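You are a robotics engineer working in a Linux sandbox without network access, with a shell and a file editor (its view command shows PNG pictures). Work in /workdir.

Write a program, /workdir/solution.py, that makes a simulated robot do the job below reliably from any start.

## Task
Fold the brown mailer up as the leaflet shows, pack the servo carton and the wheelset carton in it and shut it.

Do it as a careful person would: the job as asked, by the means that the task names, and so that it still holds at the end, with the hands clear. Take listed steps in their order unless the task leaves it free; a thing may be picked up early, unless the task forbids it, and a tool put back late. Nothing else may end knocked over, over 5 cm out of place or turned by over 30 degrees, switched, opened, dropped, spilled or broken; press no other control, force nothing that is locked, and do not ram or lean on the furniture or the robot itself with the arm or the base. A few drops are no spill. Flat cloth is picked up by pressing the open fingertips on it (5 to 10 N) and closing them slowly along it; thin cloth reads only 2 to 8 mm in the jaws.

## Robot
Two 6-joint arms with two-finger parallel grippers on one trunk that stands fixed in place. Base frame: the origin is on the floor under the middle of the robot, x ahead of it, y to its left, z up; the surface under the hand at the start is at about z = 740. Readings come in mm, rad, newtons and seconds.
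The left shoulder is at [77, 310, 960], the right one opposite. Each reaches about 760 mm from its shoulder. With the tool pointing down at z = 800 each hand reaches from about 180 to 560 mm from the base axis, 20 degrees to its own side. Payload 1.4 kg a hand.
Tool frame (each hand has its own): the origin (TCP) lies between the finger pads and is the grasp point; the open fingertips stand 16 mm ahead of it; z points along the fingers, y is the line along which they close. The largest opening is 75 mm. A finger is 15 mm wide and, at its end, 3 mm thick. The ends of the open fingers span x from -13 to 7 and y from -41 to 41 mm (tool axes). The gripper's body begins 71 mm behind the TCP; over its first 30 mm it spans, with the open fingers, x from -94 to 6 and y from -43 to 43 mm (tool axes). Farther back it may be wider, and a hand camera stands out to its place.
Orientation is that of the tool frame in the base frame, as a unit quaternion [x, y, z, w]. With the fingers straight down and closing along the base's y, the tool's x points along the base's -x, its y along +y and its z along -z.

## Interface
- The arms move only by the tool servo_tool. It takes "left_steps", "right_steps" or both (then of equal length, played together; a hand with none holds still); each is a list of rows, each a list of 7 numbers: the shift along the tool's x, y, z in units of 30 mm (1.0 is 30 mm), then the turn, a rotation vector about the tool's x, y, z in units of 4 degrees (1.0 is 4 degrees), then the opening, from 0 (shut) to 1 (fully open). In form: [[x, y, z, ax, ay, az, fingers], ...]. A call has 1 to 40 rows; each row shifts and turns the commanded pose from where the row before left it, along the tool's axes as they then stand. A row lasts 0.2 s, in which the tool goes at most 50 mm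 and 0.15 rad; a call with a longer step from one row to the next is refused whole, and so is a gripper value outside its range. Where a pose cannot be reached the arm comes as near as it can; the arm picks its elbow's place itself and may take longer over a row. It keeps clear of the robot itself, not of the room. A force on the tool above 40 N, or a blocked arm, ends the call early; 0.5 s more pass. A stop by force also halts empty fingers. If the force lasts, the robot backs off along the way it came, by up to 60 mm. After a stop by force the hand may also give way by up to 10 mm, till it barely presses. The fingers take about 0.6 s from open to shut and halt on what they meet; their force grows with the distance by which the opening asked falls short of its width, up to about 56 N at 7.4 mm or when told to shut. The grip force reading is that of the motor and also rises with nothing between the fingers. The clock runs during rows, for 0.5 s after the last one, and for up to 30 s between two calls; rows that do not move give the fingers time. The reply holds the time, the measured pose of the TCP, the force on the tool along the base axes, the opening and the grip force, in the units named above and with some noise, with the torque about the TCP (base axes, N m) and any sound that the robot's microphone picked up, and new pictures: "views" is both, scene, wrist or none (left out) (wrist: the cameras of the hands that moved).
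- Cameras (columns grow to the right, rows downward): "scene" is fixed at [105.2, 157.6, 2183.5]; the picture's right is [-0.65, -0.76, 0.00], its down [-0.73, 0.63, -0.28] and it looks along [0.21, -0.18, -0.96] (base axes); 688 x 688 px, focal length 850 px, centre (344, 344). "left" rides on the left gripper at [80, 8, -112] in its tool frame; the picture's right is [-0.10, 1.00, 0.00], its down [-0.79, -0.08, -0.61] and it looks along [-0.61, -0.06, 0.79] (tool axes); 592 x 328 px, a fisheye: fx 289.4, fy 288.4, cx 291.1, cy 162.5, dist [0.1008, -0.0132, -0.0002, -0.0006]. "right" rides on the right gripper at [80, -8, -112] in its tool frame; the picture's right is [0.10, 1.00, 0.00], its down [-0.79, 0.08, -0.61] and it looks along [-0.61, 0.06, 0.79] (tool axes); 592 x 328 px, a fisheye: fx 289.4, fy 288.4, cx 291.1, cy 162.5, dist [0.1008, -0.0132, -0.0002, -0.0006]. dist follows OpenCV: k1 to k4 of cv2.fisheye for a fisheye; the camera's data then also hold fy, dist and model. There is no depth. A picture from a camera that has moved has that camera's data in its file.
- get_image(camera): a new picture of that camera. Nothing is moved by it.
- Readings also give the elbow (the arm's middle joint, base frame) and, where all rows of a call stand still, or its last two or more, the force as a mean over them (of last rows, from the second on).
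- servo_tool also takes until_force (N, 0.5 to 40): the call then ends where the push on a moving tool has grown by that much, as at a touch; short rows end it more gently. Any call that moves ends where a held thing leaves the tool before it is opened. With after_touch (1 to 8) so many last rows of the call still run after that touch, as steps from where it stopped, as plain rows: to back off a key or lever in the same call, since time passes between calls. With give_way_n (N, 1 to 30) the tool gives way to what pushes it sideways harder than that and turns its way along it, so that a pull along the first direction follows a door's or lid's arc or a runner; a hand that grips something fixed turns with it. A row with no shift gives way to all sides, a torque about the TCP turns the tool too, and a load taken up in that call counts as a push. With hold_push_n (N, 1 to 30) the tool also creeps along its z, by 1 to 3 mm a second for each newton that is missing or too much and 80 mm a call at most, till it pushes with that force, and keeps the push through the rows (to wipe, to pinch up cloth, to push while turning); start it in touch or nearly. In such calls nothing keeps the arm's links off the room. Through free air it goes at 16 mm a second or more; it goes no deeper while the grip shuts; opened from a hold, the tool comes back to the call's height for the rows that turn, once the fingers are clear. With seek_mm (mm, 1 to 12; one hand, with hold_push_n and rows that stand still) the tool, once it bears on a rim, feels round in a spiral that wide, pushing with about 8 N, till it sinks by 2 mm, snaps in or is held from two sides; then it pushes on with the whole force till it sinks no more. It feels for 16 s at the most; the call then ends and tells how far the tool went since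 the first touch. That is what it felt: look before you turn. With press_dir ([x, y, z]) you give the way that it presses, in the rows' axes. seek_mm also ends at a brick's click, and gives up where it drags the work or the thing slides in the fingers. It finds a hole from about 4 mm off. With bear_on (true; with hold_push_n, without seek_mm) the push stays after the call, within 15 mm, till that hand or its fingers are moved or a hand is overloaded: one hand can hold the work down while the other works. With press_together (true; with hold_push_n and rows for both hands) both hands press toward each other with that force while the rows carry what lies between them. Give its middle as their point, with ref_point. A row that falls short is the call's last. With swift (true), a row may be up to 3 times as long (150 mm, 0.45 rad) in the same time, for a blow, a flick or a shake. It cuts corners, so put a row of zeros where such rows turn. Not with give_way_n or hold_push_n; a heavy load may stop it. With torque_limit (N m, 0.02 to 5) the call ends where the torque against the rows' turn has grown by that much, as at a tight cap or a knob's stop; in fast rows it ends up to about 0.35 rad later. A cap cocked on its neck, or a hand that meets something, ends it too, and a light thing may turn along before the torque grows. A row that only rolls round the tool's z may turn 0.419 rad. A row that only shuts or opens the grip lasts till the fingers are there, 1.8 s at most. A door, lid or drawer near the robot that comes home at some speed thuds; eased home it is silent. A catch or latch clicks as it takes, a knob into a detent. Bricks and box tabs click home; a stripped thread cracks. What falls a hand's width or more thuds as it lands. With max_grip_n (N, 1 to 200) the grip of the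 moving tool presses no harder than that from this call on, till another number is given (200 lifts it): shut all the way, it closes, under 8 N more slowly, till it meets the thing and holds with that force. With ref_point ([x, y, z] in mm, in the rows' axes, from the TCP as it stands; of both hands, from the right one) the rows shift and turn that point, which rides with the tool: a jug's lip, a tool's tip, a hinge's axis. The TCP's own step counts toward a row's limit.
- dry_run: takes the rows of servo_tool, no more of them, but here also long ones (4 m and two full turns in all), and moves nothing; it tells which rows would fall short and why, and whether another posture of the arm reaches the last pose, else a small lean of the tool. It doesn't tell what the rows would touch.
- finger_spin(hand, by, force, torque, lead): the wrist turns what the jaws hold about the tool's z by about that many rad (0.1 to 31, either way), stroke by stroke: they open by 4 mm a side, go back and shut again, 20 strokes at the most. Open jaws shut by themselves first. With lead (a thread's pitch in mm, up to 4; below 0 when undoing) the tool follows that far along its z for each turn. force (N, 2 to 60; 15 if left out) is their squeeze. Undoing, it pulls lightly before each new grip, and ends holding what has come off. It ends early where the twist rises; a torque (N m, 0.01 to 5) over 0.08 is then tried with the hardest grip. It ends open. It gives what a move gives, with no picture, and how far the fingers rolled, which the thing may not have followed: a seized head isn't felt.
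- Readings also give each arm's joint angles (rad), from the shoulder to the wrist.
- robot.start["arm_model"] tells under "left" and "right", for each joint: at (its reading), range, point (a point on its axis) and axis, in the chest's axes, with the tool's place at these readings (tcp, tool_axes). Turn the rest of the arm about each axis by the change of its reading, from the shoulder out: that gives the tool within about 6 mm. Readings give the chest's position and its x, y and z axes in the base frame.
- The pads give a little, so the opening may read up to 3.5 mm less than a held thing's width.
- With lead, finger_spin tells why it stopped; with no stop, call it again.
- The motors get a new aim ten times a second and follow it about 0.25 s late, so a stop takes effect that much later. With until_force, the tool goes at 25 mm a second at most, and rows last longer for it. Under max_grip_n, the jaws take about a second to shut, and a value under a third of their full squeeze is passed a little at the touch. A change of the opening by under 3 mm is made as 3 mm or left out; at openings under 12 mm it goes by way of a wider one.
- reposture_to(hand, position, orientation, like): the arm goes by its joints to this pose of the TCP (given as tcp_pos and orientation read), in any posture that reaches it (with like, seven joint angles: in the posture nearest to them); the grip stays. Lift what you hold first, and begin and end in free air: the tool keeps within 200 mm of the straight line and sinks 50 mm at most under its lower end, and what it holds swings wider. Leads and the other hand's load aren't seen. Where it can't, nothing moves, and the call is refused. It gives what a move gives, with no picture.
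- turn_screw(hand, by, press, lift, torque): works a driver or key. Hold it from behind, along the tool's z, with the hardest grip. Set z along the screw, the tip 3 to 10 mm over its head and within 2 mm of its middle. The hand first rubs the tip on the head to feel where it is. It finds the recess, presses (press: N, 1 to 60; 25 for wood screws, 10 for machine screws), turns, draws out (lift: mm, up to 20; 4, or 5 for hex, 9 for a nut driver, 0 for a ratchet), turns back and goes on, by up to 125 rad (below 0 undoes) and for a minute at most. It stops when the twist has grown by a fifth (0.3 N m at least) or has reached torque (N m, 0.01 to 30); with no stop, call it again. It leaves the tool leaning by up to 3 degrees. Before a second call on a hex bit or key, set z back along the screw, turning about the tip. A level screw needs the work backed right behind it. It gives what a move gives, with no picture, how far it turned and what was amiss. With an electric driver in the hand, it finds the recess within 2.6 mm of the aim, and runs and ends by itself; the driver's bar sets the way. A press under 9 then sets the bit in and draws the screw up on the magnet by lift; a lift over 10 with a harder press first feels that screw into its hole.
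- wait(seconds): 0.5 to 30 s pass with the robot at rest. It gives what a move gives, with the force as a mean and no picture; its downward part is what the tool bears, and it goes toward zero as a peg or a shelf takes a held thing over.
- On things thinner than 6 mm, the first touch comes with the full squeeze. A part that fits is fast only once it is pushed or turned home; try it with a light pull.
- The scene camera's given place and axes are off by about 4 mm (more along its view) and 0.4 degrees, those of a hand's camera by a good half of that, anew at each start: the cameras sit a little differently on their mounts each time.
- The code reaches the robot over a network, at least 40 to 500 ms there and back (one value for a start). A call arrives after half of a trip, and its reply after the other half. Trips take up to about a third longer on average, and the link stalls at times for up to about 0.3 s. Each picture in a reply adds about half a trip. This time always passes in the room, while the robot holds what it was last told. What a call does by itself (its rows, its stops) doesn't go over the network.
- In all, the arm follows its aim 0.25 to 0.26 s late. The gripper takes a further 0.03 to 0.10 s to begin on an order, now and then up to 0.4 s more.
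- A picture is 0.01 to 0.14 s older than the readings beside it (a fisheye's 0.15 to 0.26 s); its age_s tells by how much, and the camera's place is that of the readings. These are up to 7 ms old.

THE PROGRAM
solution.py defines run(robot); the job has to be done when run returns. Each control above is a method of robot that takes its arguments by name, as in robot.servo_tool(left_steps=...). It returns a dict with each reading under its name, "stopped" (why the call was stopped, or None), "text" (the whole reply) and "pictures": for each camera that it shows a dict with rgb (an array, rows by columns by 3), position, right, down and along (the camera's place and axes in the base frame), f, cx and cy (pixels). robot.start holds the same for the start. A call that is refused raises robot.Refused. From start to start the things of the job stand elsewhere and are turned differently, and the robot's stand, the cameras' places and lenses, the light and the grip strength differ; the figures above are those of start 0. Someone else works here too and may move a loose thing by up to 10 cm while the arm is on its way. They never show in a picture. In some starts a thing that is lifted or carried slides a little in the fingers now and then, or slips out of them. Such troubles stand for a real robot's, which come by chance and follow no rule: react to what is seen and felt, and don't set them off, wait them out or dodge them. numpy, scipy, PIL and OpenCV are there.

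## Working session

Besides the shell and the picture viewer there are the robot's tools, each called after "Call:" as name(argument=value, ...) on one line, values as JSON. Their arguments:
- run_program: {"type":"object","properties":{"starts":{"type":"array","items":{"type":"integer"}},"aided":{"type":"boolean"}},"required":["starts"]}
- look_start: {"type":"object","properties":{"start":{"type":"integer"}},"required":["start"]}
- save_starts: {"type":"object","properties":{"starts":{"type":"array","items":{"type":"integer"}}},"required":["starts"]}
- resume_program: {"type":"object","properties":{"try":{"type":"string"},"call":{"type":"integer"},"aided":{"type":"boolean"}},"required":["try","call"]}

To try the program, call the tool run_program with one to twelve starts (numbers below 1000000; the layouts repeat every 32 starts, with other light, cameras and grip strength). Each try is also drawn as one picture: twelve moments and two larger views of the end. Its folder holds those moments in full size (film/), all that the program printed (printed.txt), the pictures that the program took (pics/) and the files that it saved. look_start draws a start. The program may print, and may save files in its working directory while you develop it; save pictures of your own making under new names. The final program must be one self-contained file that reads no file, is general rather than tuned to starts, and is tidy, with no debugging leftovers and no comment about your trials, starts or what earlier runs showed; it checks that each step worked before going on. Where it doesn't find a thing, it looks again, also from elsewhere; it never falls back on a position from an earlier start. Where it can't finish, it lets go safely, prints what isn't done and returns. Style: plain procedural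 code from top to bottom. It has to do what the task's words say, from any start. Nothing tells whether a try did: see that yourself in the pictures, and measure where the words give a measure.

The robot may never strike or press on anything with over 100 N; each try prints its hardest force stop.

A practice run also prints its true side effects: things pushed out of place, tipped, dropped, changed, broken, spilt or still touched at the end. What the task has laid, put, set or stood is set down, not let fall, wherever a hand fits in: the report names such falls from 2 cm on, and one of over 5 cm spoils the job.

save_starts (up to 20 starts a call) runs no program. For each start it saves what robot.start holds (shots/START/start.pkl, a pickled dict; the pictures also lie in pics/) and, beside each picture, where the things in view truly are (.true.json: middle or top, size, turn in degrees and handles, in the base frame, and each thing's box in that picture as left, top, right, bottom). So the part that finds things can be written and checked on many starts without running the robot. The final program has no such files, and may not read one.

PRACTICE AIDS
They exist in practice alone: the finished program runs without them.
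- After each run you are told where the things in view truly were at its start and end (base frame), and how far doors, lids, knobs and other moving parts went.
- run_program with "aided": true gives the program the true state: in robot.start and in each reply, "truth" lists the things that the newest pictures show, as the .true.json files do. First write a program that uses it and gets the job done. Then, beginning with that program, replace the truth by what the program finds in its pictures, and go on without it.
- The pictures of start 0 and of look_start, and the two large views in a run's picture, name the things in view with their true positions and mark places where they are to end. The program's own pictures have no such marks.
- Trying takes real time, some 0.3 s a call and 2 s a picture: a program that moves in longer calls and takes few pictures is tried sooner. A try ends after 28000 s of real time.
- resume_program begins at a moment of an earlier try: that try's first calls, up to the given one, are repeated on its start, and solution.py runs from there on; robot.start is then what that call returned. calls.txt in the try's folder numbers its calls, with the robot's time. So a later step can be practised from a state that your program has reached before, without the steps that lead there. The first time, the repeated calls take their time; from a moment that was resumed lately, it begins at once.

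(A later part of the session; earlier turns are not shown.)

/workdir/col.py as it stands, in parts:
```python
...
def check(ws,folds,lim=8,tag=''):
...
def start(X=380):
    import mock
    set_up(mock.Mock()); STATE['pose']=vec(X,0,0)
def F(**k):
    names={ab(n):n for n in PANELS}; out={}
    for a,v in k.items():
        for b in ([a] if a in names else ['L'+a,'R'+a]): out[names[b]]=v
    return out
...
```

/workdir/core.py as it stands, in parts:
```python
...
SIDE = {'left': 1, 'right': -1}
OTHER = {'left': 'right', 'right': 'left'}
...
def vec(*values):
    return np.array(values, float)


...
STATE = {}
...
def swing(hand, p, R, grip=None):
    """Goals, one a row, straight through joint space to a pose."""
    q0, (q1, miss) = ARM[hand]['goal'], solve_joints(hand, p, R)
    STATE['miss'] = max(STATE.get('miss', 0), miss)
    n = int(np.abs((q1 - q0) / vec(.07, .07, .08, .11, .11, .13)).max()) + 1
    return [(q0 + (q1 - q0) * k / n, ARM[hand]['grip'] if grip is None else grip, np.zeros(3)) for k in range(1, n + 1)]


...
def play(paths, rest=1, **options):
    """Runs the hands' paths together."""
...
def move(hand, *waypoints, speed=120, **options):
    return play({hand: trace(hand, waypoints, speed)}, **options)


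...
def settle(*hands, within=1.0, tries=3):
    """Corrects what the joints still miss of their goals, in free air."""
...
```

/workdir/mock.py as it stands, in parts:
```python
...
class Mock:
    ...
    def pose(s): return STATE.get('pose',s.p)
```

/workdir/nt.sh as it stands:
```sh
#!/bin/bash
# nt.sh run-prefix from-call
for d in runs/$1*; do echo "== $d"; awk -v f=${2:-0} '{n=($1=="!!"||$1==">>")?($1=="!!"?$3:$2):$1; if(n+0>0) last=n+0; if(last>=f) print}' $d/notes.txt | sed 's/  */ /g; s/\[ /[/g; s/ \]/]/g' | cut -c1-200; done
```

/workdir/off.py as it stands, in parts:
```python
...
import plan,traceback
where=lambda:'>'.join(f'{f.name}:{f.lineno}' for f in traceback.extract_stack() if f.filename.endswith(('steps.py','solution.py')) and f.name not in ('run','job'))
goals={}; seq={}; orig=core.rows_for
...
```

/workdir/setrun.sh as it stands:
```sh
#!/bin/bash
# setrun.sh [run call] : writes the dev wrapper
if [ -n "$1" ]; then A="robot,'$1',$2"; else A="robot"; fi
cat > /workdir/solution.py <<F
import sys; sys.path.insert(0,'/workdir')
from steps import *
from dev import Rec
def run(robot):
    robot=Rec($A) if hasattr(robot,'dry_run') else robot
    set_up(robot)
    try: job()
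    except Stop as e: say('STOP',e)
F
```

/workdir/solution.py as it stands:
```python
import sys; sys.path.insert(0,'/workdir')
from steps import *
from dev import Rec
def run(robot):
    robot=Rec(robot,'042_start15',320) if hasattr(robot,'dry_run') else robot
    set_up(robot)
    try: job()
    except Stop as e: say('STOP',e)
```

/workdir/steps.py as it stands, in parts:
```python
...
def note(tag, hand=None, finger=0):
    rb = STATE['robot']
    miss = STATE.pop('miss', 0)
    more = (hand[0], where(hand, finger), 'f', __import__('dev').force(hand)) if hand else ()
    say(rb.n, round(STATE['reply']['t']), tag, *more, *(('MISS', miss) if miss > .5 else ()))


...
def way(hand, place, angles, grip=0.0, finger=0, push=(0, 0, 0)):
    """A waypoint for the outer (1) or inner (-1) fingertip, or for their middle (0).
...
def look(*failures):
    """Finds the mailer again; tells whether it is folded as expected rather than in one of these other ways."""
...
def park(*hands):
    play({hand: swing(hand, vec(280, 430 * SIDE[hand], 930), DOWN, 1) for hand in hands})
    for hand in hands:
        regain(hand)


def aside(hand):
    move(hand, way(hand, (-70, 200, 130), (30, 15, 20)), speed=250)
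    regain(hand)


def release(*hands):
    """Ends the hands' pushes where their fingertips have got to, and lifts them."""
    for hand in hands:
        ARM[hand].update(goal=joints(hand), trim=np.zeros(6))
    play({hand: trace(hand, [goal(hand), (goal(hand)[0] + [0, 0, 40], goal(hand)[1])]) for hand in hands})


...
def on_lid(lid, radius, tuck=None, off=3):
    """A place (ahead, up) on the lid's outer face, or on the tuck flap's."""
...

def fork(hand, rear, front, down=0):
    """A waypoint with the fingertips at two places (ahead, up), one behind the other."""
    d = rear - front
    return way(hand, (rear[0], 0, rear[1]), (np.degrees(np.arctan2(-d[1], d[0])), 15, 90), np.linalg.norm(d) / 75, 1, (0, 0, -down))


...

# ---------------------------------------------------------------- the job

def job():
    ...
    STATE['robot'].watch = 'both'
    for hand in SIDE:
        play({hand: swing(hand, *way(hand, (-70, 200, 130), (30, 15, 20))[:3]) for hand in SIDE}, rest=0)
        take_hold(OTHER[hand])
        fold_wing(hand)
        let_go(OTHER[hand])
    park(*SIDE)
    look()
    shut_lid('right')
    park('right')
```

Call:
resume_program(try="042_start15", call=320, aided=true)

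```text
start 15: the program ran to its end; ended at 813 s after 87 calls; force stops 0; side effects: swap box on the floor; swap wheels on the floor; picture: runs/043_start15/film.png
truly, at the start (base frame, mm): brown mailer middle [466.0, -48.0, 741.0], turned -102.0 degrees; servo carton middle [497.0, 254.0, 750.0], turned 159.0 degrees; brown mailer inside top [470.0, -49.0, 743.0], turned -102.0 degrees; wheelset carton middle [537.0, -374.0, 749.0], turned 172.0 degrees; brown mailer left front ear middle [407.0, 76.0, 741.0], turned to -0.0 degrees (shut 90.0, open 0.0); brown mailer front wall middle [382.0, -30.0, 741.0], turned to 0.0 degrees (shut 90.0, open 0.0); brown mailer left outer wall middle [492.0, 70.0, 741.0], turned to -0.0 degrees (shut 90.0, open 0.0); brown mailer left wall top middle [500.0, 105.0, 741.0], turned to 0.0 degrees (shut 90.0, open 0.0); brown mailer left inner wall middle [508.0, 139.0, 741.0], turned to 0.0 degrees (shut 90.0, open 0.0); brown mailer right front ear middle [360.0, -136.0, 741.0], turned to -0.0 degrees (shut 90.0, open 0.0); brown mailer left back ear middle [573.0, 40.0, 741.0], turned to 0.0 degrees (shut 90.0, open 0.0); brown mailer back wall middle [551.0, -67.0, 741.0], turned to -0.0 degrees (shut 90.0, open 0.0); brown mailer right outer wall middle [440.0, -167.0, 741.0], turned to -0.0 degrees (shut 90.0, open 0.0); brown mailer right inner wall middle [425.0, -236.0, 741.0], turned to 0.0 degrees (shut 90.0, open 0.0); brown mailer right wall top middle [433.0, -202.0, 741.0], turned to 0.0 degrees (shut 90.0, open 0.0); brown mailer right back ear middle [526.0, -173.0, 741.0], turned to 0.0 degrees (shut 90.0, open 0.0)
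truly, at the end (base frame, mm): brown mailer middle [283.0, 189.0, 85.0], turned -153.0 degrees; servo carton middle [395.0, 87.0, 28.0], turned -62.0 degrees; brown mailer inside top [282.0, 188.0, 81.0], turned -153.0 degrees; wheelset carton middle [359.0, 7.0, 31.0], turned 116.0 degrees
truly, parts that move: brown mailer left front ear turns from 90 (shut) to 0 (open) degrees: -0 at the start, -3.9 to 147.1 on the way, 89.5 at the end; brown mailer front wall turns from 90 (shut) to 0 (open) degrees: 0 at the start, 0 to 136.6 on the way, 89.9 at the end; brown mailer left outer wall turns from 90 (shut) to 0 (open) degrees: -0 at the start, -0 to 90.4 on the way, 89.6 at the end; brown mailer left wall top turns from 90 (shut) to 0 (open) degrees: 0 at the start, -0.1 to 99.3 on the way, 89.9 at the end; brown mailer left inner wall turns from 90 (shut) to 0 (open) degrees: 0 at the start, 0 to 101.1 on the way, 89.5 at the end; brown mailer right front ear turns from 90 (shut) to 0 (open) degrees: -0 at the start, -3.9 to 150.2 on the way, 89.5 at the end; brown mailer left back ear turns from 90 (shut) to 0 (open) degrees: 0 at the start, -5 to 136.9 on the way, 89.5 at the end; brown mailer back wall turns from 90 (shut) to 0 (open) degrees: -0 at the start, -0 to 138.1 on the way, 91.2 at the end
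```

```bash
cd /workdir && ./nt.sh 043 320; python3 sheet.py 043_start15 340 410 s 6
```

```text
== runs/043_start15
320 look [436.3 -10.6 -8.1] err [-4.7 0.4 -0.1] wrong 1117 [] bw=83 | LBE=89.5 LFE=89.5 LIW=89.4 LLW=16.4 LOW=89.6 LWT=89.9 RBE=89.5 RIW=99.6 ROW=89.7 RWT=79.7
packed [array([2.3, 35.3])]
323 658 hover [400. -400. 0.] [391.1 -398.5 180.]
326 665 took 37.3 6.9
328 look [436.3 -10.6 -8.1] err [-4.7 0.4 -0.1] wrong 1121 [] bw=83 | BW=90.4 FW=89.5 LFE=89.5 LWT=89.9 lid=-6.3 RBE=89.5 RFE=89.5 RIW=99.6 ROW=89.7 RWT=79.7
332 676 put 37.3 r [3.3 26.2 14.4] f [1.9 -0.8 -3.1]
337 look [436.3 -10.6 -8.1] err [-4.7 0.4 -0.1] wrong 1115 [] bw=83 | LFE=89.5 LIW=89.4 LLW=16.4 LOW=89.6 LWT=89.9 RBE=89.5 RFE=89.5 RIW=99.6 ROW=89.7 RWT=79.7
packed [array([-4.7, -18.9])]
339 look [437. -10.6 -8.1] err [-4. 0.4 -0.1] wrong 0 [] bw=85 l=0 llw=20 rlw=4 | LFE=89.5 LIW=89.4 LLW=16.4 LOW=89.6 LWT=89.9 RBE=89.5 RFE=89.5 RIW=99.6 ROW=89.7 RWT=79.7
347 699 pinched 2.7 r [-54.1 50. 47.] f [0.1 -0.2 -0.1]
352 look [419. -0.7 -0.2] err [-4. 0.3 0.8] wrong 117 [] bw=86 l=0 llw=19 rlw=6 | BW=90.4 FW=89.9 LBE=89.5 LIW=89.4 LLW=16.4 LOW=89.6 LWT=89.9 lid=-6.1 RIW=99.6 ROW=89.7 RWT=79.6
355 ~ BW=88 L=-9 LLW=156
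356 717 flap polar 153 32 l [45. 48.2 101.8] f [2.2 -1.7 -0.2]
357 ~ L=-6 LLW=91
359 look [419. -1.2 -0.6] err [-3. -0.2 -0.6] wrong 40 [3855] bw=84 l=0 rlw=4 | BW=89.1 FW=89.8 LBE=89.5 LIW=89.4 LLW=91.0 LOW=89.6 LWT=89.9 lid=-6.3 RIW=99.6 ROW=89.7 RWT=79.6
360 ~ BW=89
364 look [419. -0.7 -0.5] err [-3. 0.3 -0.5] wrong 4 [] bw=84 l=0 rlw=5 | BW=89.2 FW=89.8 LIW=89.4 LLW=91.0 LOW=89.6 LWT=89.9 lid=-6.3 RIW=99.6 ROW=89.7 RWT=79.6
372 743 pinched 2.7 l [-53.5 51. 45.] f [0.3 -1.1 -1.6]
374 look [419.5 -1.2 -0.9] err [-3.5 -0.2 0.1] wrong 4 [] bw=85 l=0 rlw=4 | BW=89.3 FW=90.0 LIW=89.4 LLW=91.0 LOW=89.6 LWT=89.9 lid=-6.2 RBE=89.5 RIW=99.6 ROW=89.7 RWT=79.6
377 ~ RLW=161
378 757 flap polar 150 36 r [44. 46. 101.6] f [0.7 0.7 0.9]
379 ~ L=-4 RLW=94
381 look [419.5 -1.2 -0.9] err [-3.5 -0.2 -0.9] wrong 3 [170] bw=86 l=0 | BW=89.1 FW=89.9 LIW=89.5 LLW=91.0 LOW=89.6 LWT=89.9 lid=-3.6 RBE=89.5 RIW=99.6 RLW=94.3 ROW=89.7 RWT=79.6
386 look [419.9 -1.2 -1.1] err [-3.1 -0.2 -0.1] wrong 4 [] bw=86 l=0 | BW=89.2 FW=89.9 LIW=89.5 LLW=91.0 LOW=89.6 LWT=89.9 lid=-3.6 RIW=99.6 RLW=94.3 ROW=89.7 RWT=79.6
388 look [419.9 -1.2 -1.1] err [-3.1 -0.2 -0.1] wrong 2 [] bw=86 l=0 | LIW=89.5 LLW=91.0 LOW=89.6 LWT=89.9 RBE=89.5 RIW=99.6 RLW=94.3 ROW=89.7 RWT=79.6
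391 ~ BW=91 L=12 TF=2
391 782 lid 15 [416. 9. -1.] r [33. 1. 155.2] f [-0. -0.5 -0.7]
392 ~ L=15
392 783 lid 28 [409. 13. -1.] r [18.9 0.3 151.5] f [-0.4 -1. -3.1]
393 ~ L=20 TF=-1
393 784 lid 40 [407. 15. -1.] r [9.8 1.7 146.2] f [-0.9 -1.7 -5.2]
394 ~ TF=1
394 786 lid 70 [363. 19. -9.] r [-15.9 0.6 90.4] f [-1. 0.5 0.6]
395 ~ L=18
395 787 lid 86 [353. 21. -7.] r [-19.3 2. 67.3] f [-0.4 0.5 0.6]
 >> 396 ['heard: thud, thud']
396 788 fork 86 0 w 73 [251. 61. -35.] r [-19.4 8.1 57.] f [-0.1 0. 1.6]
 >> 397 ['heard: thud']
397 790 fork 82 35 w 73 [283. 189. -63.] r [-24.5 10.2 61.3] f [0.4 -0.2 -0.2]
398 792 fork 76 65 w 65 [283. 189. -63.] r [-25.2 11.8 66.1] f [0.4 -0.3 -0.2]
399 793 fork 66 85 w 58 [283. 189. -63.] r [-20.1 10.6 76.2] f [-0.1 0.1 0.1]
400 794 fork 54 100 w 52 [283. 189. -63.] r [-9.6 9.7 91.1] f [-0.6 0.1 1.2]
401 795 fork 50 118 w 43 [283. 189. -63.] r [-9.6 10.3 91.2] f [0.1 -0.1 0.5]
402 797 fork 62 114 w 43 [283. 189. -63.] r [-21. 11.6 76.1] f [0.9 -0.5 -0.5]
403 799 down 74 r [-21.8 10. 71.2] f [-0.4 0.1 0.8]
404 801 down 86 r [-20.1 8.2 61.9] f [-0.4 0. 1.3]
405 804 pressed r [-57.1 15.6 44.6] f [0.1 -0.2 0.6]
406 808 shut r [-41.4 0.9 142.8] f [-0. -0.2 0.1]
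```

View /workdir/v/a.png

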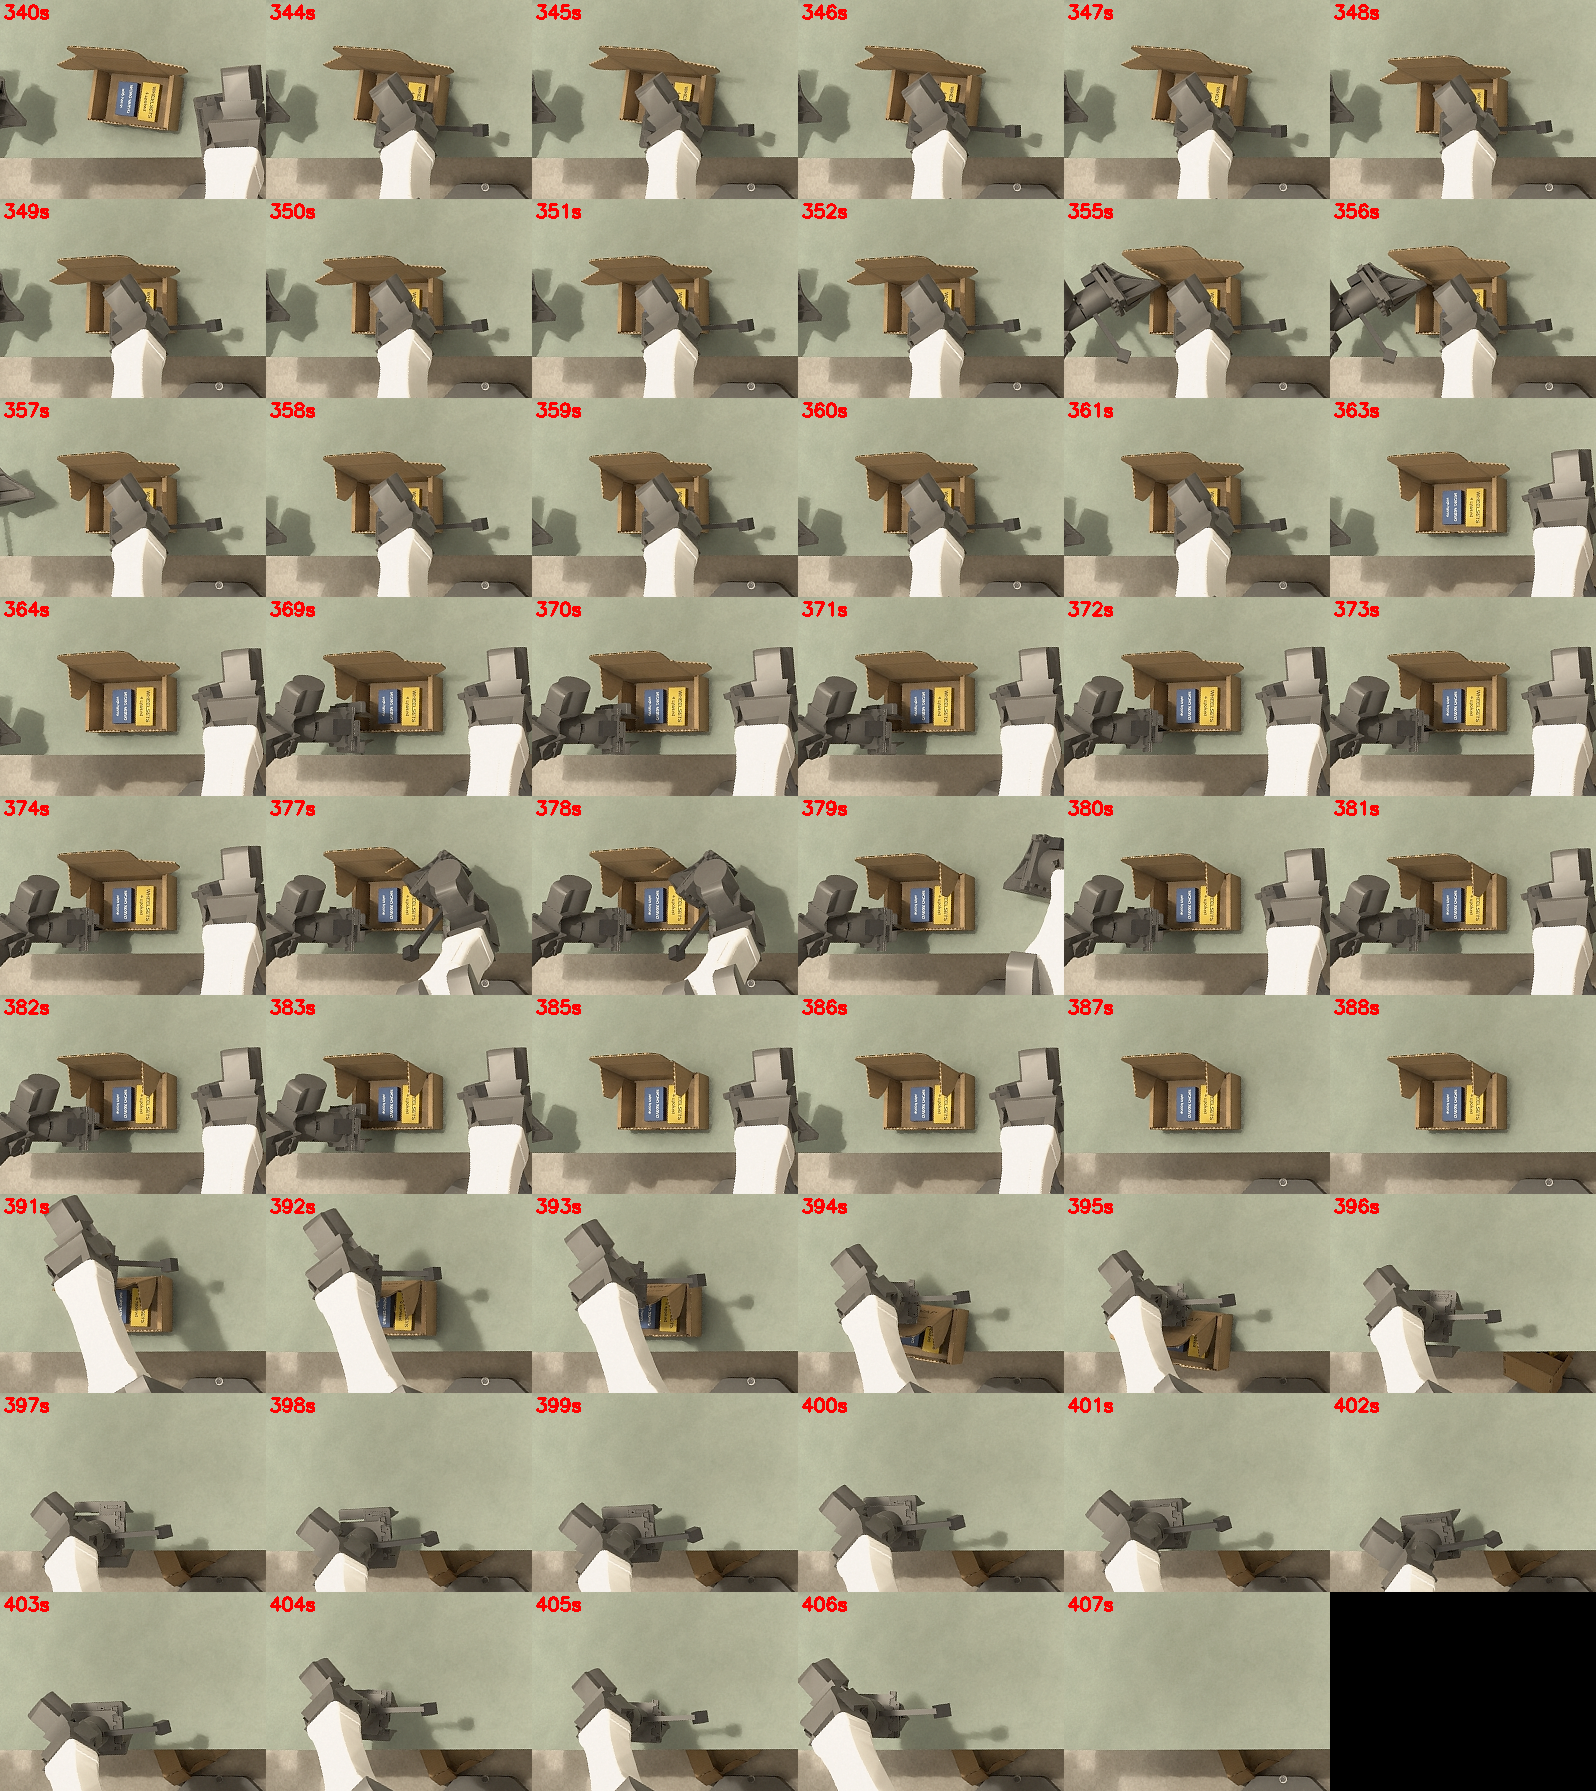

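```bash
cd /workdir && python3 - <<'E'
s=open('steps.py').read()
a=s.index("def fork(hand"); b=s.index("# ---------------------------------------------------------------- the job")
new='''def on_tuck(hand, lid, tuck, tilt, width, radius=42, off=3, newtons=0):
    """A waypoint with the front fingertip on the tuck flap's outer face and the other one behind it."""
    ahead, up = on_lid(lid, radius, tuck, off)
    push = -newtons * vec(np.cos(np.radians(lid + tuck)), 0, np.sin(np.radians(lid + tuck)))
    return way(hand, (ahead, -25, up), (tilt, 33, 90), width / 75, -1, push)


def over_lid(hand, lid, radius, tilt, width, newtons=0, out=-25):
    """A waypoint with the rear fingertip on the lid."""
    ahead, up = on_lid(lid, radius)
    return way(hand, (ahead, out, up), (tilt, 33, 90), width / 75, 1, (0, 0, -newtons))


def pin_side(hand):
    """Pins the box by the top of a side wall, clear of the lid and its wing."""
    angles = (42, 8, 0)
    move(hand, way(hand, (0, 130, 110), angles), way(hand, (0, 84.5, 80), angles), rest=0)
    settle(hand)
    move(hand, way(hand, (0, 84.5, 69), angles), speed=30, rest=0)
    move(hand, way(hand, (0, 84.5, 69), angles, push=(0, -1, -15)), speed=60)
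    note('pinned', hand)


def shut_lid(hand):
    other = OTHER[hand]
    pin_side(other)
    look()
    move(hand, way(hand, (85, 170, 215), (10, 33, 90), .3, -1), on_tuck(hand, 0, 0, 10, 20, off=32), rest=0)
    for part in (((0, 0, 10, 20), (20, 4, 10, 20)), ((40, 8, 5, 20),), ((60, 11, 0, 40), (80, 14, -5, 70))):
        move(hand, *[on_tuck(hand, *stage, newtons=1.5, off=5) for stage in part], speed=70, max_grip_n=200)
        note('lid %d %s' % (part[-1][0], STATE['robot'].pose()), hand, -1)
    for stage in ((86, 32, -18, 72), (83, 55, -30, 72), (79, 76, -34, 72), (70, 92, -26, 70), (58, 103, -14, 66), (52, 117, -6, 62), (62, 115, -11, 58)):
        move(hand, on_tuck(hand, *stage, newtons=4), speed=40)
        note('fork %d %d w %.0f %s' % (*stage[:2], STATE['reply'][hand + '_width'], STATE['robot'].pose()), hand, -1)
    for lid, radius, tilt in ((70, 56, -10), (80, 58, -3), (90, 60, 3)):
        move(hand, over_lid(hand, lid, radius, tilt, 58, 3), speed=40)
        note('down %d' % lid, hand, 1)
    move(hand, over_lid(hand, 80, 90, 0, 0, 0, 0), over_lid(hand, 90, 95, 0, 0, 0, 0), over_lid(hand, 90, 95, 0, 0, 8, 0), speed=50, rest=10)
    note('pressed', hand)
    move(hand, over_lid(hand, 90, 95, 0, 0, 0, 0), over_lid(hand, 50, 105, 0, 0, 0, 0), speed=30)
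    note('shut', hand)
    release(other)
    aside(other)


'''
s=s[:a]+new+s[b:]
s=s.replace("""    shut_lid('right')
    park('right')""","""    play({'left': swing('left', *way('left', (-20, 200, 130), (42, 8, 0))[:3]), 'right': swing('right', *way('right', (40, 220, 200), (10, 33, 90))[:3])}, rest=0)
    shut_lid('right')
    park(*SIDE)""")
open('steps.py','w').write(s)
E
cat > t2.py <<'E'
from col import *
from steps import *
start(417)
A=way('left',(0,84.5,69),(42,8,0))
f=lambda l,t:F(FW=90,BW=90,OW=90,WT=90,IW=90,FE=90,BE=90,LW=92,lid=l,TF=t)
for st in ((0,0,10,20),(20,4,10,20),(40,8,5,20),(60,11,0,40),(80,14,-5,70),(86, 32, -18, 72), (83, 55, -30, 72), (79, 76, -34, 72), (70, 92, -26, 70), (58, 103, -14, 66), (52, 117, -6, 62), (62, 115, -11, 58)):
    check({'left':A,'right':on_tuck('right',*st)},f(*st[:2]),7,str(st))
for (l,r,t),tk in zip(((70, 56, -10), (80, 58, -3), (90, 60, 3)),(103,97,90)):
    check({'left':A,'right':over_lid('right',l,r,t,58)},f(l,tk),7,str(l))
E
python3 t2.py
```

```text
(0, 0, 10, 20) l[14, 34, 110, 14, 52, 24] outer-tip:LOW1,LWT0,LIW2 inner-tip:LOW3,LWT0,LIW2 | r[30, 68, 5, 86, 57, -53] MISS9 inner-tip:TF0 inner:TF0 | gap69 tool/tip
(20, 4, 10, 20) l[14, 34, 110, 14, 52, 24] outer-tip:LOW1,LWT0,LIW2 inner-tip:LOW3,LWT0,LIW2 | r[33, 49, 43, 77, 58, -50] inner-tip:TF0 inner:TF3 | gap68 tool/tip
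(40, 8, 5, 20) l[14, 34, 110, 14, 52, 24] outer-tip:LOW1,LWT0,LIW2,LLW7 inner-tip:LOW3,LWT0,LIW2,LLW5 | r[38, 31, 78, 53, 62, -46] inner-tip:TF0 inner:TF7 | gap63 tool/tip
(60, 11, 0, 40) l[14, 34, 110, 14, 52, 24] outer-tip:LOW1,LWT0,LIW2,LLW6 inner-tip:LOW3,LWT0,LIW2,LLW5 | r[41, 25, 97, 35, 66, -44] inner-tip:TF0 | gap64 tool/tip
(80, 14, -5, 70) l[14, 34, 110, 14, 52, 24] outer-tip:LOW1,LWT0,LIW2,LLW6 inner-tip:LOW3,LWT0,LIW2,LLW4 | r[43, 26, 108, 19, 69, -44] outer-tip:lid5 inner-tip:TF0 | gap35 tool/tip
(86, 32, -18, 72) l[14, 34, 110, 14, 52, 24] outer-tip:lid7,LOW1,LWT0,LIW2,LLW5 inner-tip:lid5,LOW3,LWT0,LIW2,LLW4 | r[47, 24, 121, 0, 79, -45] outer-tip:lid2 inner-tip:TF0 | gap45 tool/tip
(83, 55, -30, 72) l[14, 34, 110, 14, 52, 24] outer-tip:LOW1,LWT0,LIW2,LLW5 inner-tip:lid6,LOW3,LWT0,LIW2,LLW4 | r[50, 23, 129, -15, 88, -48] outer-tip:lid6 inner-tip:TF0 | gap54 tip/tip
(79, 76, -34, 72) l[14, 34, 110, 14, 52, 24] outer-tip:LOW1,LWT0,LIW2,LLW6 inner-tip:LOW3,LWT0,LIW2,LLW4 | r[50, 24, 130, -20, 91, -50] outer-tip:lid6 inner-tip:TF0 BODY148 | gap54 tip/tip
(70, 92, -26, 70) l[14, 34, 110, 14, 52, 24] outer-tip:LOW1,LWT0,LIW2,LLW6 inner-tip:LOW3,LWT0,LIW2,LLW4 | r[46, 24, 122, -6, 84, -49] outer-tip:lid4 inner-tip:FW3,TF0 | gap39 tool/tip
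(58, 103, -14, 66) l[14, 34, 110, 14, 52, 24] outer-tip:LOW1,LWT0,LIW2,LLW6 inner-tip:LOW3,LWT0,LIW2,LLW5 | r[42, 27, 108, 13, 74, -48] outer-tip:lid1 inner-tip:TF0 | gap34 tool/tip
(52, 117, -6, 62) l[14, 34, 110, 14, 52, 24] outer-tip:LOW1,LWT0,LIW2,LLW7 inner-tip:LOW3,LWT0,LIW2,LLW5 | r[39, 32, 97, 25, 68, -48] outer-tip:lid0 inner-tip:TF0 inner:TF5 | gap41 tool/tip
(62, 115, -11, 58) l[14, 34, 110, 14, 52, 24] outer-tip:LOW1,LWT0,LIW2,LLW6 inner-tip:LOW3,LWT0,LIW2,LLW5 | r[40, 30, 105, 15, 72, -48] outer-tip:lid0 outer:lid4 inner-tip:TF0 inner:TF4 | gap30 tool/tip
70 l[14, 34, 110, 14, 52, 24] outer-tip:LOW1,LWT0,LIW2,LLW6 inner-tip:LOW3,LWT0,LIW2,LLW4 | r[41, 29, 106, 16, 72, -47] outer-tip:lid0 inner-tip:TF5 | gap30 tool/tip
80 l[14, 34, 110, 14, 52, 24] outer-tip:LOW1,LWT0,LIW2,LLW6 inner-tip:LOW3,LWT0,LIW2,LLW4 | r[40, 32, 101, 23, 67, -46] outer-tip:lid0 | gap29 tool/tip
90 l[14, 34, 110, 14, 52, 24] outer-tip:lid7,LOW1,LWT0,LIW2,LLW6 inner-tip:lid5,LOW3,LWT0,LIW2,LLW5 | r[38, 36, 96, 29, 63, -46] outer-tip:lid0 | gap31 tool/tip
```

```bash
cd /workdir && python3 - <<'E'
s=open('steps.py').read()
a=s.index("def shut_lid(hand"); b=s.index("    for lid, radius, tilt in ((70")
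new='''def shut_lid(hand):
    other = OTHER[hand]
    pin_side(other)
    look()
    move(hand, way(hand, (85, 170, 170), (5, 33, 90), .27, -1), on_tuck(hand, 0, 0, 5, 20, -15, 28), rest=0)
    for part in (((0, 0, 5, 20, -15), (20, 0, 5, 20, 0)), ((40, 5, 5, 20, 25),), ((60, 10, 0, 40, 38), (80, 14, -5, 70, 38))):
        move(hand, *[on_tuck(hand, *stage, newtons=1.5, off=5) for stage in part], speed=70, max_grip_n=200)
        note('lid %d %s' % (part[-1][0], STATE['robot'].pose()), hand, -1)
    for stage in ((86, 32, -17, 73), (83, 55, -26, 73), (79, 76, -29, 73), (70, 92, -24, 70), (58, 103, -13, 66), (52, 117, -6, 62), (62, 115, -11, 58)):
        move(hand, on_tuck(hand, *stage, 38, newtons=4), speed=40)
        note('fork %d %d w %.0f %s' % (*stage[:2], STATE['reply'][hand + '_width'], STATE['robot'].pose()), hand, -1)
'''
s=s[:a]+new+s[b:]
open('steps.py','w').write(s)
E
python3 off.py 395,34,-73 | grep "shut_lid\|MISS\|BODY\|GAP\|STOP\|^t"; ./setrun.sh 043_start15 388; sed -n 386,390p runs/043_start15/calls.txt
```

```text
180 GAP fold_side:495>roll_side:450 13.8 tool/tool row 20/23
262 576 pinned l [ 0.4 85.3 69.4] f [ -0.1  -2.9 -16.8] MISS 2.3
263 HIT shut_lid:663 r.fin:TF0@11/13 r.body:TF0@12/13
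264 HIT shut_lid:665 r.fin:TF0@0/5 r.body:TF0@0/5
264 581 lid 20 [417.   0.   0.] r [ 23.5 -24.  165.9] f [-1.5 -0.2 -0.9] MISS 10.1
265 HIT shut_lid:665 r.fin:TF0@0/4 r.body:TF1@1/4
t 618.9999999999997
386 769.8 s get_image
387 772.4 s servo_tool
388 772.6 s get_image
389 777.4 s servo_tool
390 779.5 s servo_tool
```

```bash
cd /workdir && cat > t2.py <<'E'
from col import *
from steps import *
start(419)
f=lambda l,t:F(FW=90,BW=90,OW=90,WT=90,IW=90,FE=90,BE=90,LW=92,lid=l,TF=t)
for tilt in (0,6,12):
  for lean in (33,42,50):
    for r in (75,90):
      check({'right':way('right',(78,-20,66+r),(tilt,lean,90),.2,-1)},f(-4,0),12,str((tilt,lean,r)))
E
python3 t2.py
```

```text
(0, 33, 75) r[30, 56, 43, 63, 62, -55] inner-tip:lid11 inner:lid3,TF0 body:TF0
(0, 33, 90) r[30, 57, 38, 67, 62, -55] inner-tip:lid10,TF10 inner:lid8,TF0 body:TF1
(0, 42, 75) r[27, 50, 58, 50, 54, -55] inner-tip:lid11 inner:lid1,TF0 body:TF0
(0, 42, 90) r[27, 49, 55, 53, 54, -55] inner-tip:lid10,TF10 inner:lid7,TF0 body:TF0
(0, 50, 75) r[25, 46, 68, 39, 46, -54] inner-tip:lid11 inner:lid0,TF0 body:TF0
(0, 50, 90) r[25, 45, 66, 42, 46, -54] inner-tip:lid10,TF10 inner:lid5,TF0 body:TF0
(6, 33, 75) r[29, 69, 17, 80, 59, -55] MISS2 inner:lid6,TF0 body:TF0
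(6, 33, 90) r[29, 73, 6, 86, 59, -55] MISS8 inner-tip:lid12,TF12 inner:lid10,TF0 body:TF2
(6, 42, 75) r[27, 57, 44, 62, 51, -55] inner:lid4,TF0 body:TF0
(6, 42, 90) r[27, 58, 39, 66, 51, -55] inner-tip:lid11,TF12 inner:lid9,TF0 body:TF1
(6, 50, 75) r[24, 52, 58, 49, 43, -53] inner:lid1,TF0 body:TF0
(6, 50, 90) r[24, 51, 55, 52, 43, -53] inner-tip:lid11,TF12 inner:lid7,TF0 body:TF2
(12, 33, 75) r[28, 76, 6, 86, 56, -55] MISS14 inner:lid10,TF1 body:TF0
(12, 33, 90) r[28, 74, 6, 86, 56, -55] MISS14 inner:TF0 body:TF2
(12, 42, 75) r[26, 73, 14, 81, 48, -55] MISS1 inner:lid8,TF0 body:TF0
(12, 42, 90) r[26, 68, 21, 78, 48, -54] MISS4 inner:lid11,TF0 body:TF2
(12, 50, 75) r[24, 59, 44, 60, 41, -53] inner:lid5,TF0 body:TF0
(12, 50, 90) r[24, 59, 40, 64, 41, -53] inner-tip:lid12 inner:lid9,TF0 body:TF0
```

```bash
cd /workdir && cat > t2.py <<'E'
from col import *
from steps import *
start(419)
f=lambda l,t:F(FW=90,BW=90,OW=90,WT=90,IW=90,FE=90,BE=90,LW=92,lid=l,TF=t)
for ang in ((38,27,45),(45,20,30),(50,12,20),(55,5,10),(58,0,0),(40,10,20)):
    for v in (20,40):
      check({'right':way('right',(84,v,66+92),ang,0,-1)},f(-4,0),14,str((ang,v)))
      check({'right':way('right',(58,v,66+92),ang,0,-1)},f(0,0),4,'   ')
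E
python3 t2.py
```

```text
((38, 27, 45), 20) r[19, 62, 36, 69, 46, -11] inner-tip:lid13,TF13 inner:lid13,TF2 body:TF9
    r[20, 51, 56, 59, 46, -10] outer-tip:lid0 outer:lid0,TF0 inner-tip:lid0,TF1 inner:lid0,TF0
((38, 27, 45), 40) r[17, 60, 39, 69, 46, -14] inner-tip:lid13,TF13 inner:lid13,TF6
    r[18, 50, 58, 60, 46, -13] outer-tip:lid0 outer:lid0,TF0 inner-tip:lid0,TF1 inner:lid0,TF0
((45, 20, 30), 20) r[18, 57, 47, 60, 44, 3] inner-tip:lid13,TF13 inner:lid12,TF4 body:TF10
    r[18, 49, 63, 52, 44, 4] outer-tip:lid0 outer:lid0,TF0 inner-tip:lid0,TF2 inner:lid1,TF0
((45, 20, 30), 40) r[15, 56, 49, 61, 43, 0] inner-tip:lid13,TF13 inner:lid12,TF7
    r[16, 48, 64, 53, 43, 1] outer-tip:lid0 outer:lid0,TF0 inner-tip:lid0,TF2 inner:lid1,TF0
((50, 12, 20), 20) r[16, 60, 45, 61, 40, 9] inner-tip:lid13,TF13 inner:lid13,TF9
    r[17, 51, 62, 52, 41, 10] outer-tip:lid0 outer:lid0,TF0 inner-tip:lid0,TF3 inner:lid1,TF0
((50, 12, 20), 40) r[14, 59, 47, 63, 40, 5] inner-tip:lid13,TF13 inner:lid13,TF11
    r[15, 50, 63, 54, 40, 7] outer-tip:lid0 outer:lid0,TF0 inner-tip:lid0,TF3 inner:lid1,TF0
((55, 5, 10), 20) r[15, 58, 51, 55, 36, 16] inner-tip:lid14,TF14 inner:lid14,TF11
    r[16, 50, 66, 47, 37, 17] outer-tip:lid1 outer:lid0,TF0 inner-tip:lid0,TF2 inner:lid1,TF0
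((55, 5, 10), 40) r[13, 57, 52, 58, 36, 12] inner-tip:lid14,TF14 inner:lid14,TF12
    r[14, 50, 67, 50, 36, 13] outer-tip:lid1 outer:lid0,TF0,RLW4 inner-tip:lid0,TF2 inner:lid1,TF0
((58, 0, 0), 20) r[14, 53, 64, 41, 35, 26] outer-tip:lid14 outer:lid13,TF12 inner-tip:lid13,TF13 inner:lid13,TF10
    r[15, 46, 76, 35, 35, 27] outer-tip:lid0 outer:lid1,TF1 inner-tip:lid0,TF3 inner:lid2,TF1
((58, 0, 0), 40) r[12, 52, 65, 44, 34, 22] outer-tip:lid14 outer:lid13,TF13 inner-tip:lid13,TF13 inner:lid13,TF11
    r[13, 46, 77, 38, 34, 23] outer-tip:lid0 outer:lid2,TF2,RLW3 inner-tip:lid0,TF3 inner:lid2,TF1
((40, 10, 20), 20) r[19, 65, 29, 74, 51, 7] inner-tip:lid13,TF13 inner:lid13,TF7 body:TF14
    r[20, 53, 52, 62, 51, 8] outer-tip:lid0,TF3 outer:lid0,TF0 inner-tip:lid0,TF2 inner:lid1,TF0
((40, 10, 20), 40) r[17, 62, 34, 73, 50, 4] inner-tip:lid13,TF13 inner:lid13,TF8
    r[18, 51, 55, 63, 50, 6] outer-tip:lid0,TF3 outer:lid0,TF0 inner-tip:lid0,TF2 inner:lid1,TF0
```

```bash
cd /workdir && python3 - <<'E'
s=open('steps.py').read()
a=s.index("    move(hand, way(hand, (85, 170, 170)"); b=s.index("    for stage in ((86, 32")
new='''    side = (55, -3, 5)
    move(hand, way(hand, (86, 150, 158), side), way(hand, (86, 25, 158), side), rest=0)
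    for lid, out, radius, angles in ((15, 25, 92, side), (35, 15, 105, (48, 10, 25)), (55, -5, 130, (25, 28, 60))):
        ahead, up = on_lid(lid, radius, off=6)
        move(hand, way(hand, (ahead, out, up), angles, push=(-1.5, 0, 0)), speed=70)
        note('lid %d %s' % (lid, STATE['robot'].pose()), hand)
    move(hand, on_tuck(hand, 68, 12, 0, 40, 38), on_tuck(hand, 80, 14, -5, 70, 38), speed=70, max_grip_n=200)
    note('lid 80 %s' % STATE['robot'].pose(), hand, -1)
'''
s=s[:a]+new+s[b:]
s=s.replace("way('right', (40, 220, 200), (10, 33, 90))","way('right', (60, 220, 170), (55, -3, 5))")
open('steps.py','w').write(s)
E
python3 off.py 395,34,-73 | grep "shut_lid\|MISS\|BODY\|GAP\|STOP\|^t"
```

```text
180 GAP fold_side:495>roll_side:450 13.8 tool/tool row 20/23
262 575 pinned l [ 0.4 85.3 69.4] f [ -0.1  -2.9 -16.8] MISS 5.4
264 HIT shut_lid:667 r.fin:lid0@1/4 r.fin:TF0@1/4
264 579 lid 15 [417.   0.   0.] r [ 36.4  26.  156.6] f [-1.6 -0.3 -0.2] MISS 2.1
265 HIT shut_lid:667 r.fin:lid0@0/3 r.fin:TF0@0/3 r.body:TF0@2/3
266 HIT shut_lid:667 r.fin:TF0@0/7 r.body:TF0@1/7
t 619.5999999999997
```

Call:
resume_program(try="043_start15", call=388, aided=true)

```text
start 15: the program ran to its end; ended at 858 s after 28 calls; force stops 0; side effects: none; picture: runs/044_start15/film.png
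truly, at the start (base frame, mm): brown mailer middle [466.0, -48.0, 741.0], turned -102.0 degrees; servo carton middle [497.0, 254.0, 750.0], turned 159.0 degrees; brown mailer inside top [470.0, -49.0, 743.0], turned -102.0 degrees; wheelset carton middle [537.0, -374.0, 749.0], turned 172.0 degrees; brown mailer left front ear middle [407.0, 76.0, 741.0], turned to -0.0 degrees (shut 90.0, open 0.0); brown mailer front wall middle [382.0, -30.0, 741.0], turned to 0.0 degrees (shut 90.0, open 0.0); brown mailer left outer wall middle [492.0, 70.0, 741.0], turned to -0.0 degrees (shut 90.0, open 0.0); brown mailer left wall top middle [500.0, 105.0, 741.0], turned to 0.0 degrees (shut 90.0, open 0.0); brown mailer left inner wall middle [508.0, 139.0, 741.0], turned to 0.0 degrees (shut 90.0, open 0.0); brown mailer right front ear middle [360.0, -136.0, 741.0], turned to -0.0 degrees (shut 90.0, open 0.0); brown mailer left back ear middle [573.0, 40.0, 741.0], turned to 0.0 degrees (shut 90.0, open 0.0); brown mailer back wall middle [551.0, -67.0, 741.0], turned to -0.0 degrees (shut 90.0, open 0.0); brown mailer right outer wall middle [440.0, -167.0, 741.0], turned to -0.0 degrees (shut 90.0, open 0.0); brown mailer right inner wall middle [425.0, -236.0, 741.0], turned to 0.0 degrees (shut 90.0, open 0.0); brown mailer right wall top middle [433.0, -202.0, 741.0], turned to 0.0 degrees (shut 90.0, open 0.0); brown mailer right back ear middle [526.0, -173.0, 741.0], turned to 0.0 degrees (shut 90.0, open 0.0)
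truly, at the end (base frame, mm): brown mailer middle [434.0, 1.0, 741.0], turned -85.0 degrees; servo carton middle [430.0, 28.0, 753.0], turned -174.0 degrees; wheelset carton middle [433.0, -24.0, 752.0], turned -177.0 degrees; brown mailer left wall top middle [426.0, 86.0, 807.0], turned to 90.0 degrees (shut 90.0, open 0.0); brown mailer left lid wing middle [423.0, 77.0, 817.0], turned to 90.9 degrees (shut 90.0, open 0.0); brown mailer right wall top middle [442.0, -84.0, 807.0], turned to 79.5 degrees (shut 90.0, open 0.0); brown mailer left outer wall middle [426.0, 89.0, 774.0], turned to 89.6 degrees (shut 90.0, open 0.0); brown mailer right lid wing middle [437.0, -74.0, 817.0], turned to 94.1 degrees (shut 90.0, open 0.0); brown mailer left inner wall middle [427.0, 82.0, 775.0], turned to 89.4 degrees (shut 90.0, open 0.0); brown mailer right outer wall middle [443.0, -87.0, 774.0], turned to 89.7 degrees (shut 90.0, open 0.0); brown mailer right inner wall middle [442.0, -80.0, 776.0], turned to 99.7 degrees (shut 90.0, open 0.0); brown mailer tuck flap middle [374.0, -5.0, 876.0], turned to 15.6 degrees (shut 90.0, open 0.0)
truly, parts that move: brown mailer left front ear turns from 90 (shut) to 0 (open) degrees: -0 at the start, -0 to 89.5 on the way, 89.5 at the end; brown mailer front wall turns from 90 (shut) to 0 (open) degrees: 0 at the start, 0 to 91.2 on the way, 90.6 at the end; brown mailer left outer wall turns from 90 (shut) to 0 (open) degrees: -0 at the start, -0 to 90 on the way, 89.6 at the end; brown mailer left wall top turns from 90 (shut) to 0 (open) degrees: 0 at the start, 0 to 90 on the way, 90 at the end; brown mailer left inner wall turns from 90 (shut) to 0 (open) degrees: 0 at the start, 0 to 89.5 on the way, 89.4 at the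 end; brown mailer right front ear turns from 90 (shut) to 0 (open) degrees: -0 at the start, -0 to 89.5 on the way, 89.5 at the end; brown mailer left back ear turns from 90 (shut) to 0 (open) degrees: 0 at the start, 0 to 0 on the way, 0 at the end; brown mailer back wall turns from 90 (shut) to 0 (open) degrees: -0 at the start, -0 to 91.2 on the way, 91 at the end
```

```bash
cd /workdir && ./nt.sh 044 388; python3 sheet.py 044_start15 389 420 sl 6
```

```text
== runs/044_start15
388 look [419.9 -1.2 -1.1] err [-3.1 -0.2 -0.1] wrong 2 [] bw=86 l=0 | LIW=89.5 LLW=91.0 LOW=89.6 LWT=89.9 RBE=89.5 RIW=99.6 RLW=94.3 ROW=89.7 RWT=79.6
395 815 pinned l [-4.8 86.2 62.6] f [-0.3 -0.9 -14.] MISS 4.8
396 look [419.5 -0.4 -1.] err [-3.5 0.6 0.] wrong 19 [] bw=86 l=0 | BW=89.2 FW=89.9 LFE=89.5 LIW=89.5 LLW=91.0 LOW=89.6 LWT=89.9 lid=-3.6 RIW=99.6 RLW=94.3 RWT=79.6
398 ~ BW=91 L=15
398 820 lid 15 [423. -1. -1.] r [35.5 25.9 156.4] f [-1.7 -0.2 -0.4] MISS 1.6
399 ~ L=32
399 821 lid 35 [421. -2. -2.] r [-3.1 11.9 158.8] f [-1.4 0.8 -0.7]
400 ~ L=54 TF=2
400 823 lid 55 [421. -2. -2.] r [-54.9 -5.4 145.8] f [-0.8 -0.1 -1.1]
401 ~ L=82 TF=3
401 826 lid 80 [421. -2. -2.] r [-92.2 -24.9 84.9] f [0.9 -0.2 -0.5]
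402 ~ FW=91 L=87 TF=22
402 828 fork 86 32 w 73 [421. -2. -2.] r [-89.4 -21. 57.8] f [4. -2.1 -6.9]
403 ~ TF=37
403 829 fork 83 55 w 73 [421. -2. -2.] r [-84.2 -20. 50.6] f [4.9 -1.4 -3.6]
404 ~ TF=45
404 831 fork 79 76 w 73 [421. -2. -2.] r [-81.2 -20.2 46.8] f [5.9 -0.6 -1.]
405 ~ BW=90 TF=32
405 832 fork 70 92 w 70 [434. 1. 5.] r [-58.6 -19.4 63.2] f [3.2 -0.4 -0.7]
406 ~ BW=91 L=74 TF=20
406 834 fork 58 103 w 67 [434. 1. 5.] r [-21.8 -26.7 94.6] f [-1.1 0.8 0.5]
407 ~ L=65
407 835 fork 52 117 w 61 [434. 1. 5.] r [-4.7 -27.1 103.7] f [-0.9 0.4 0.2]
408 ~ L=78
408 836 fork 62 115 w 58 [434. 1. 5.] r [-13.5 -25. 87.1] f [0.4 -0.8 -0.5]
409 ~ L=86
409 838 down 70 r [2.9 -22.3 80.4] f [-1.4 1.1 0.9]
410 839 down 80 r [-3.3 -20.4 73.3] f [-0.9 0.7 0.3]
411 841 down 90 r [-3.3 -19.8 70.8] f [-0.4 -0.8 -2.4]
412 ~ L=88 TF=15
412 845 pressed r [-37.7 -1.7 70.6] f [-0.4 0.5 -6.5]
413 ~ L=55
413 850 shut r [-24.6 0.4 131.3] f [-0.4 0.6 1.7]
```

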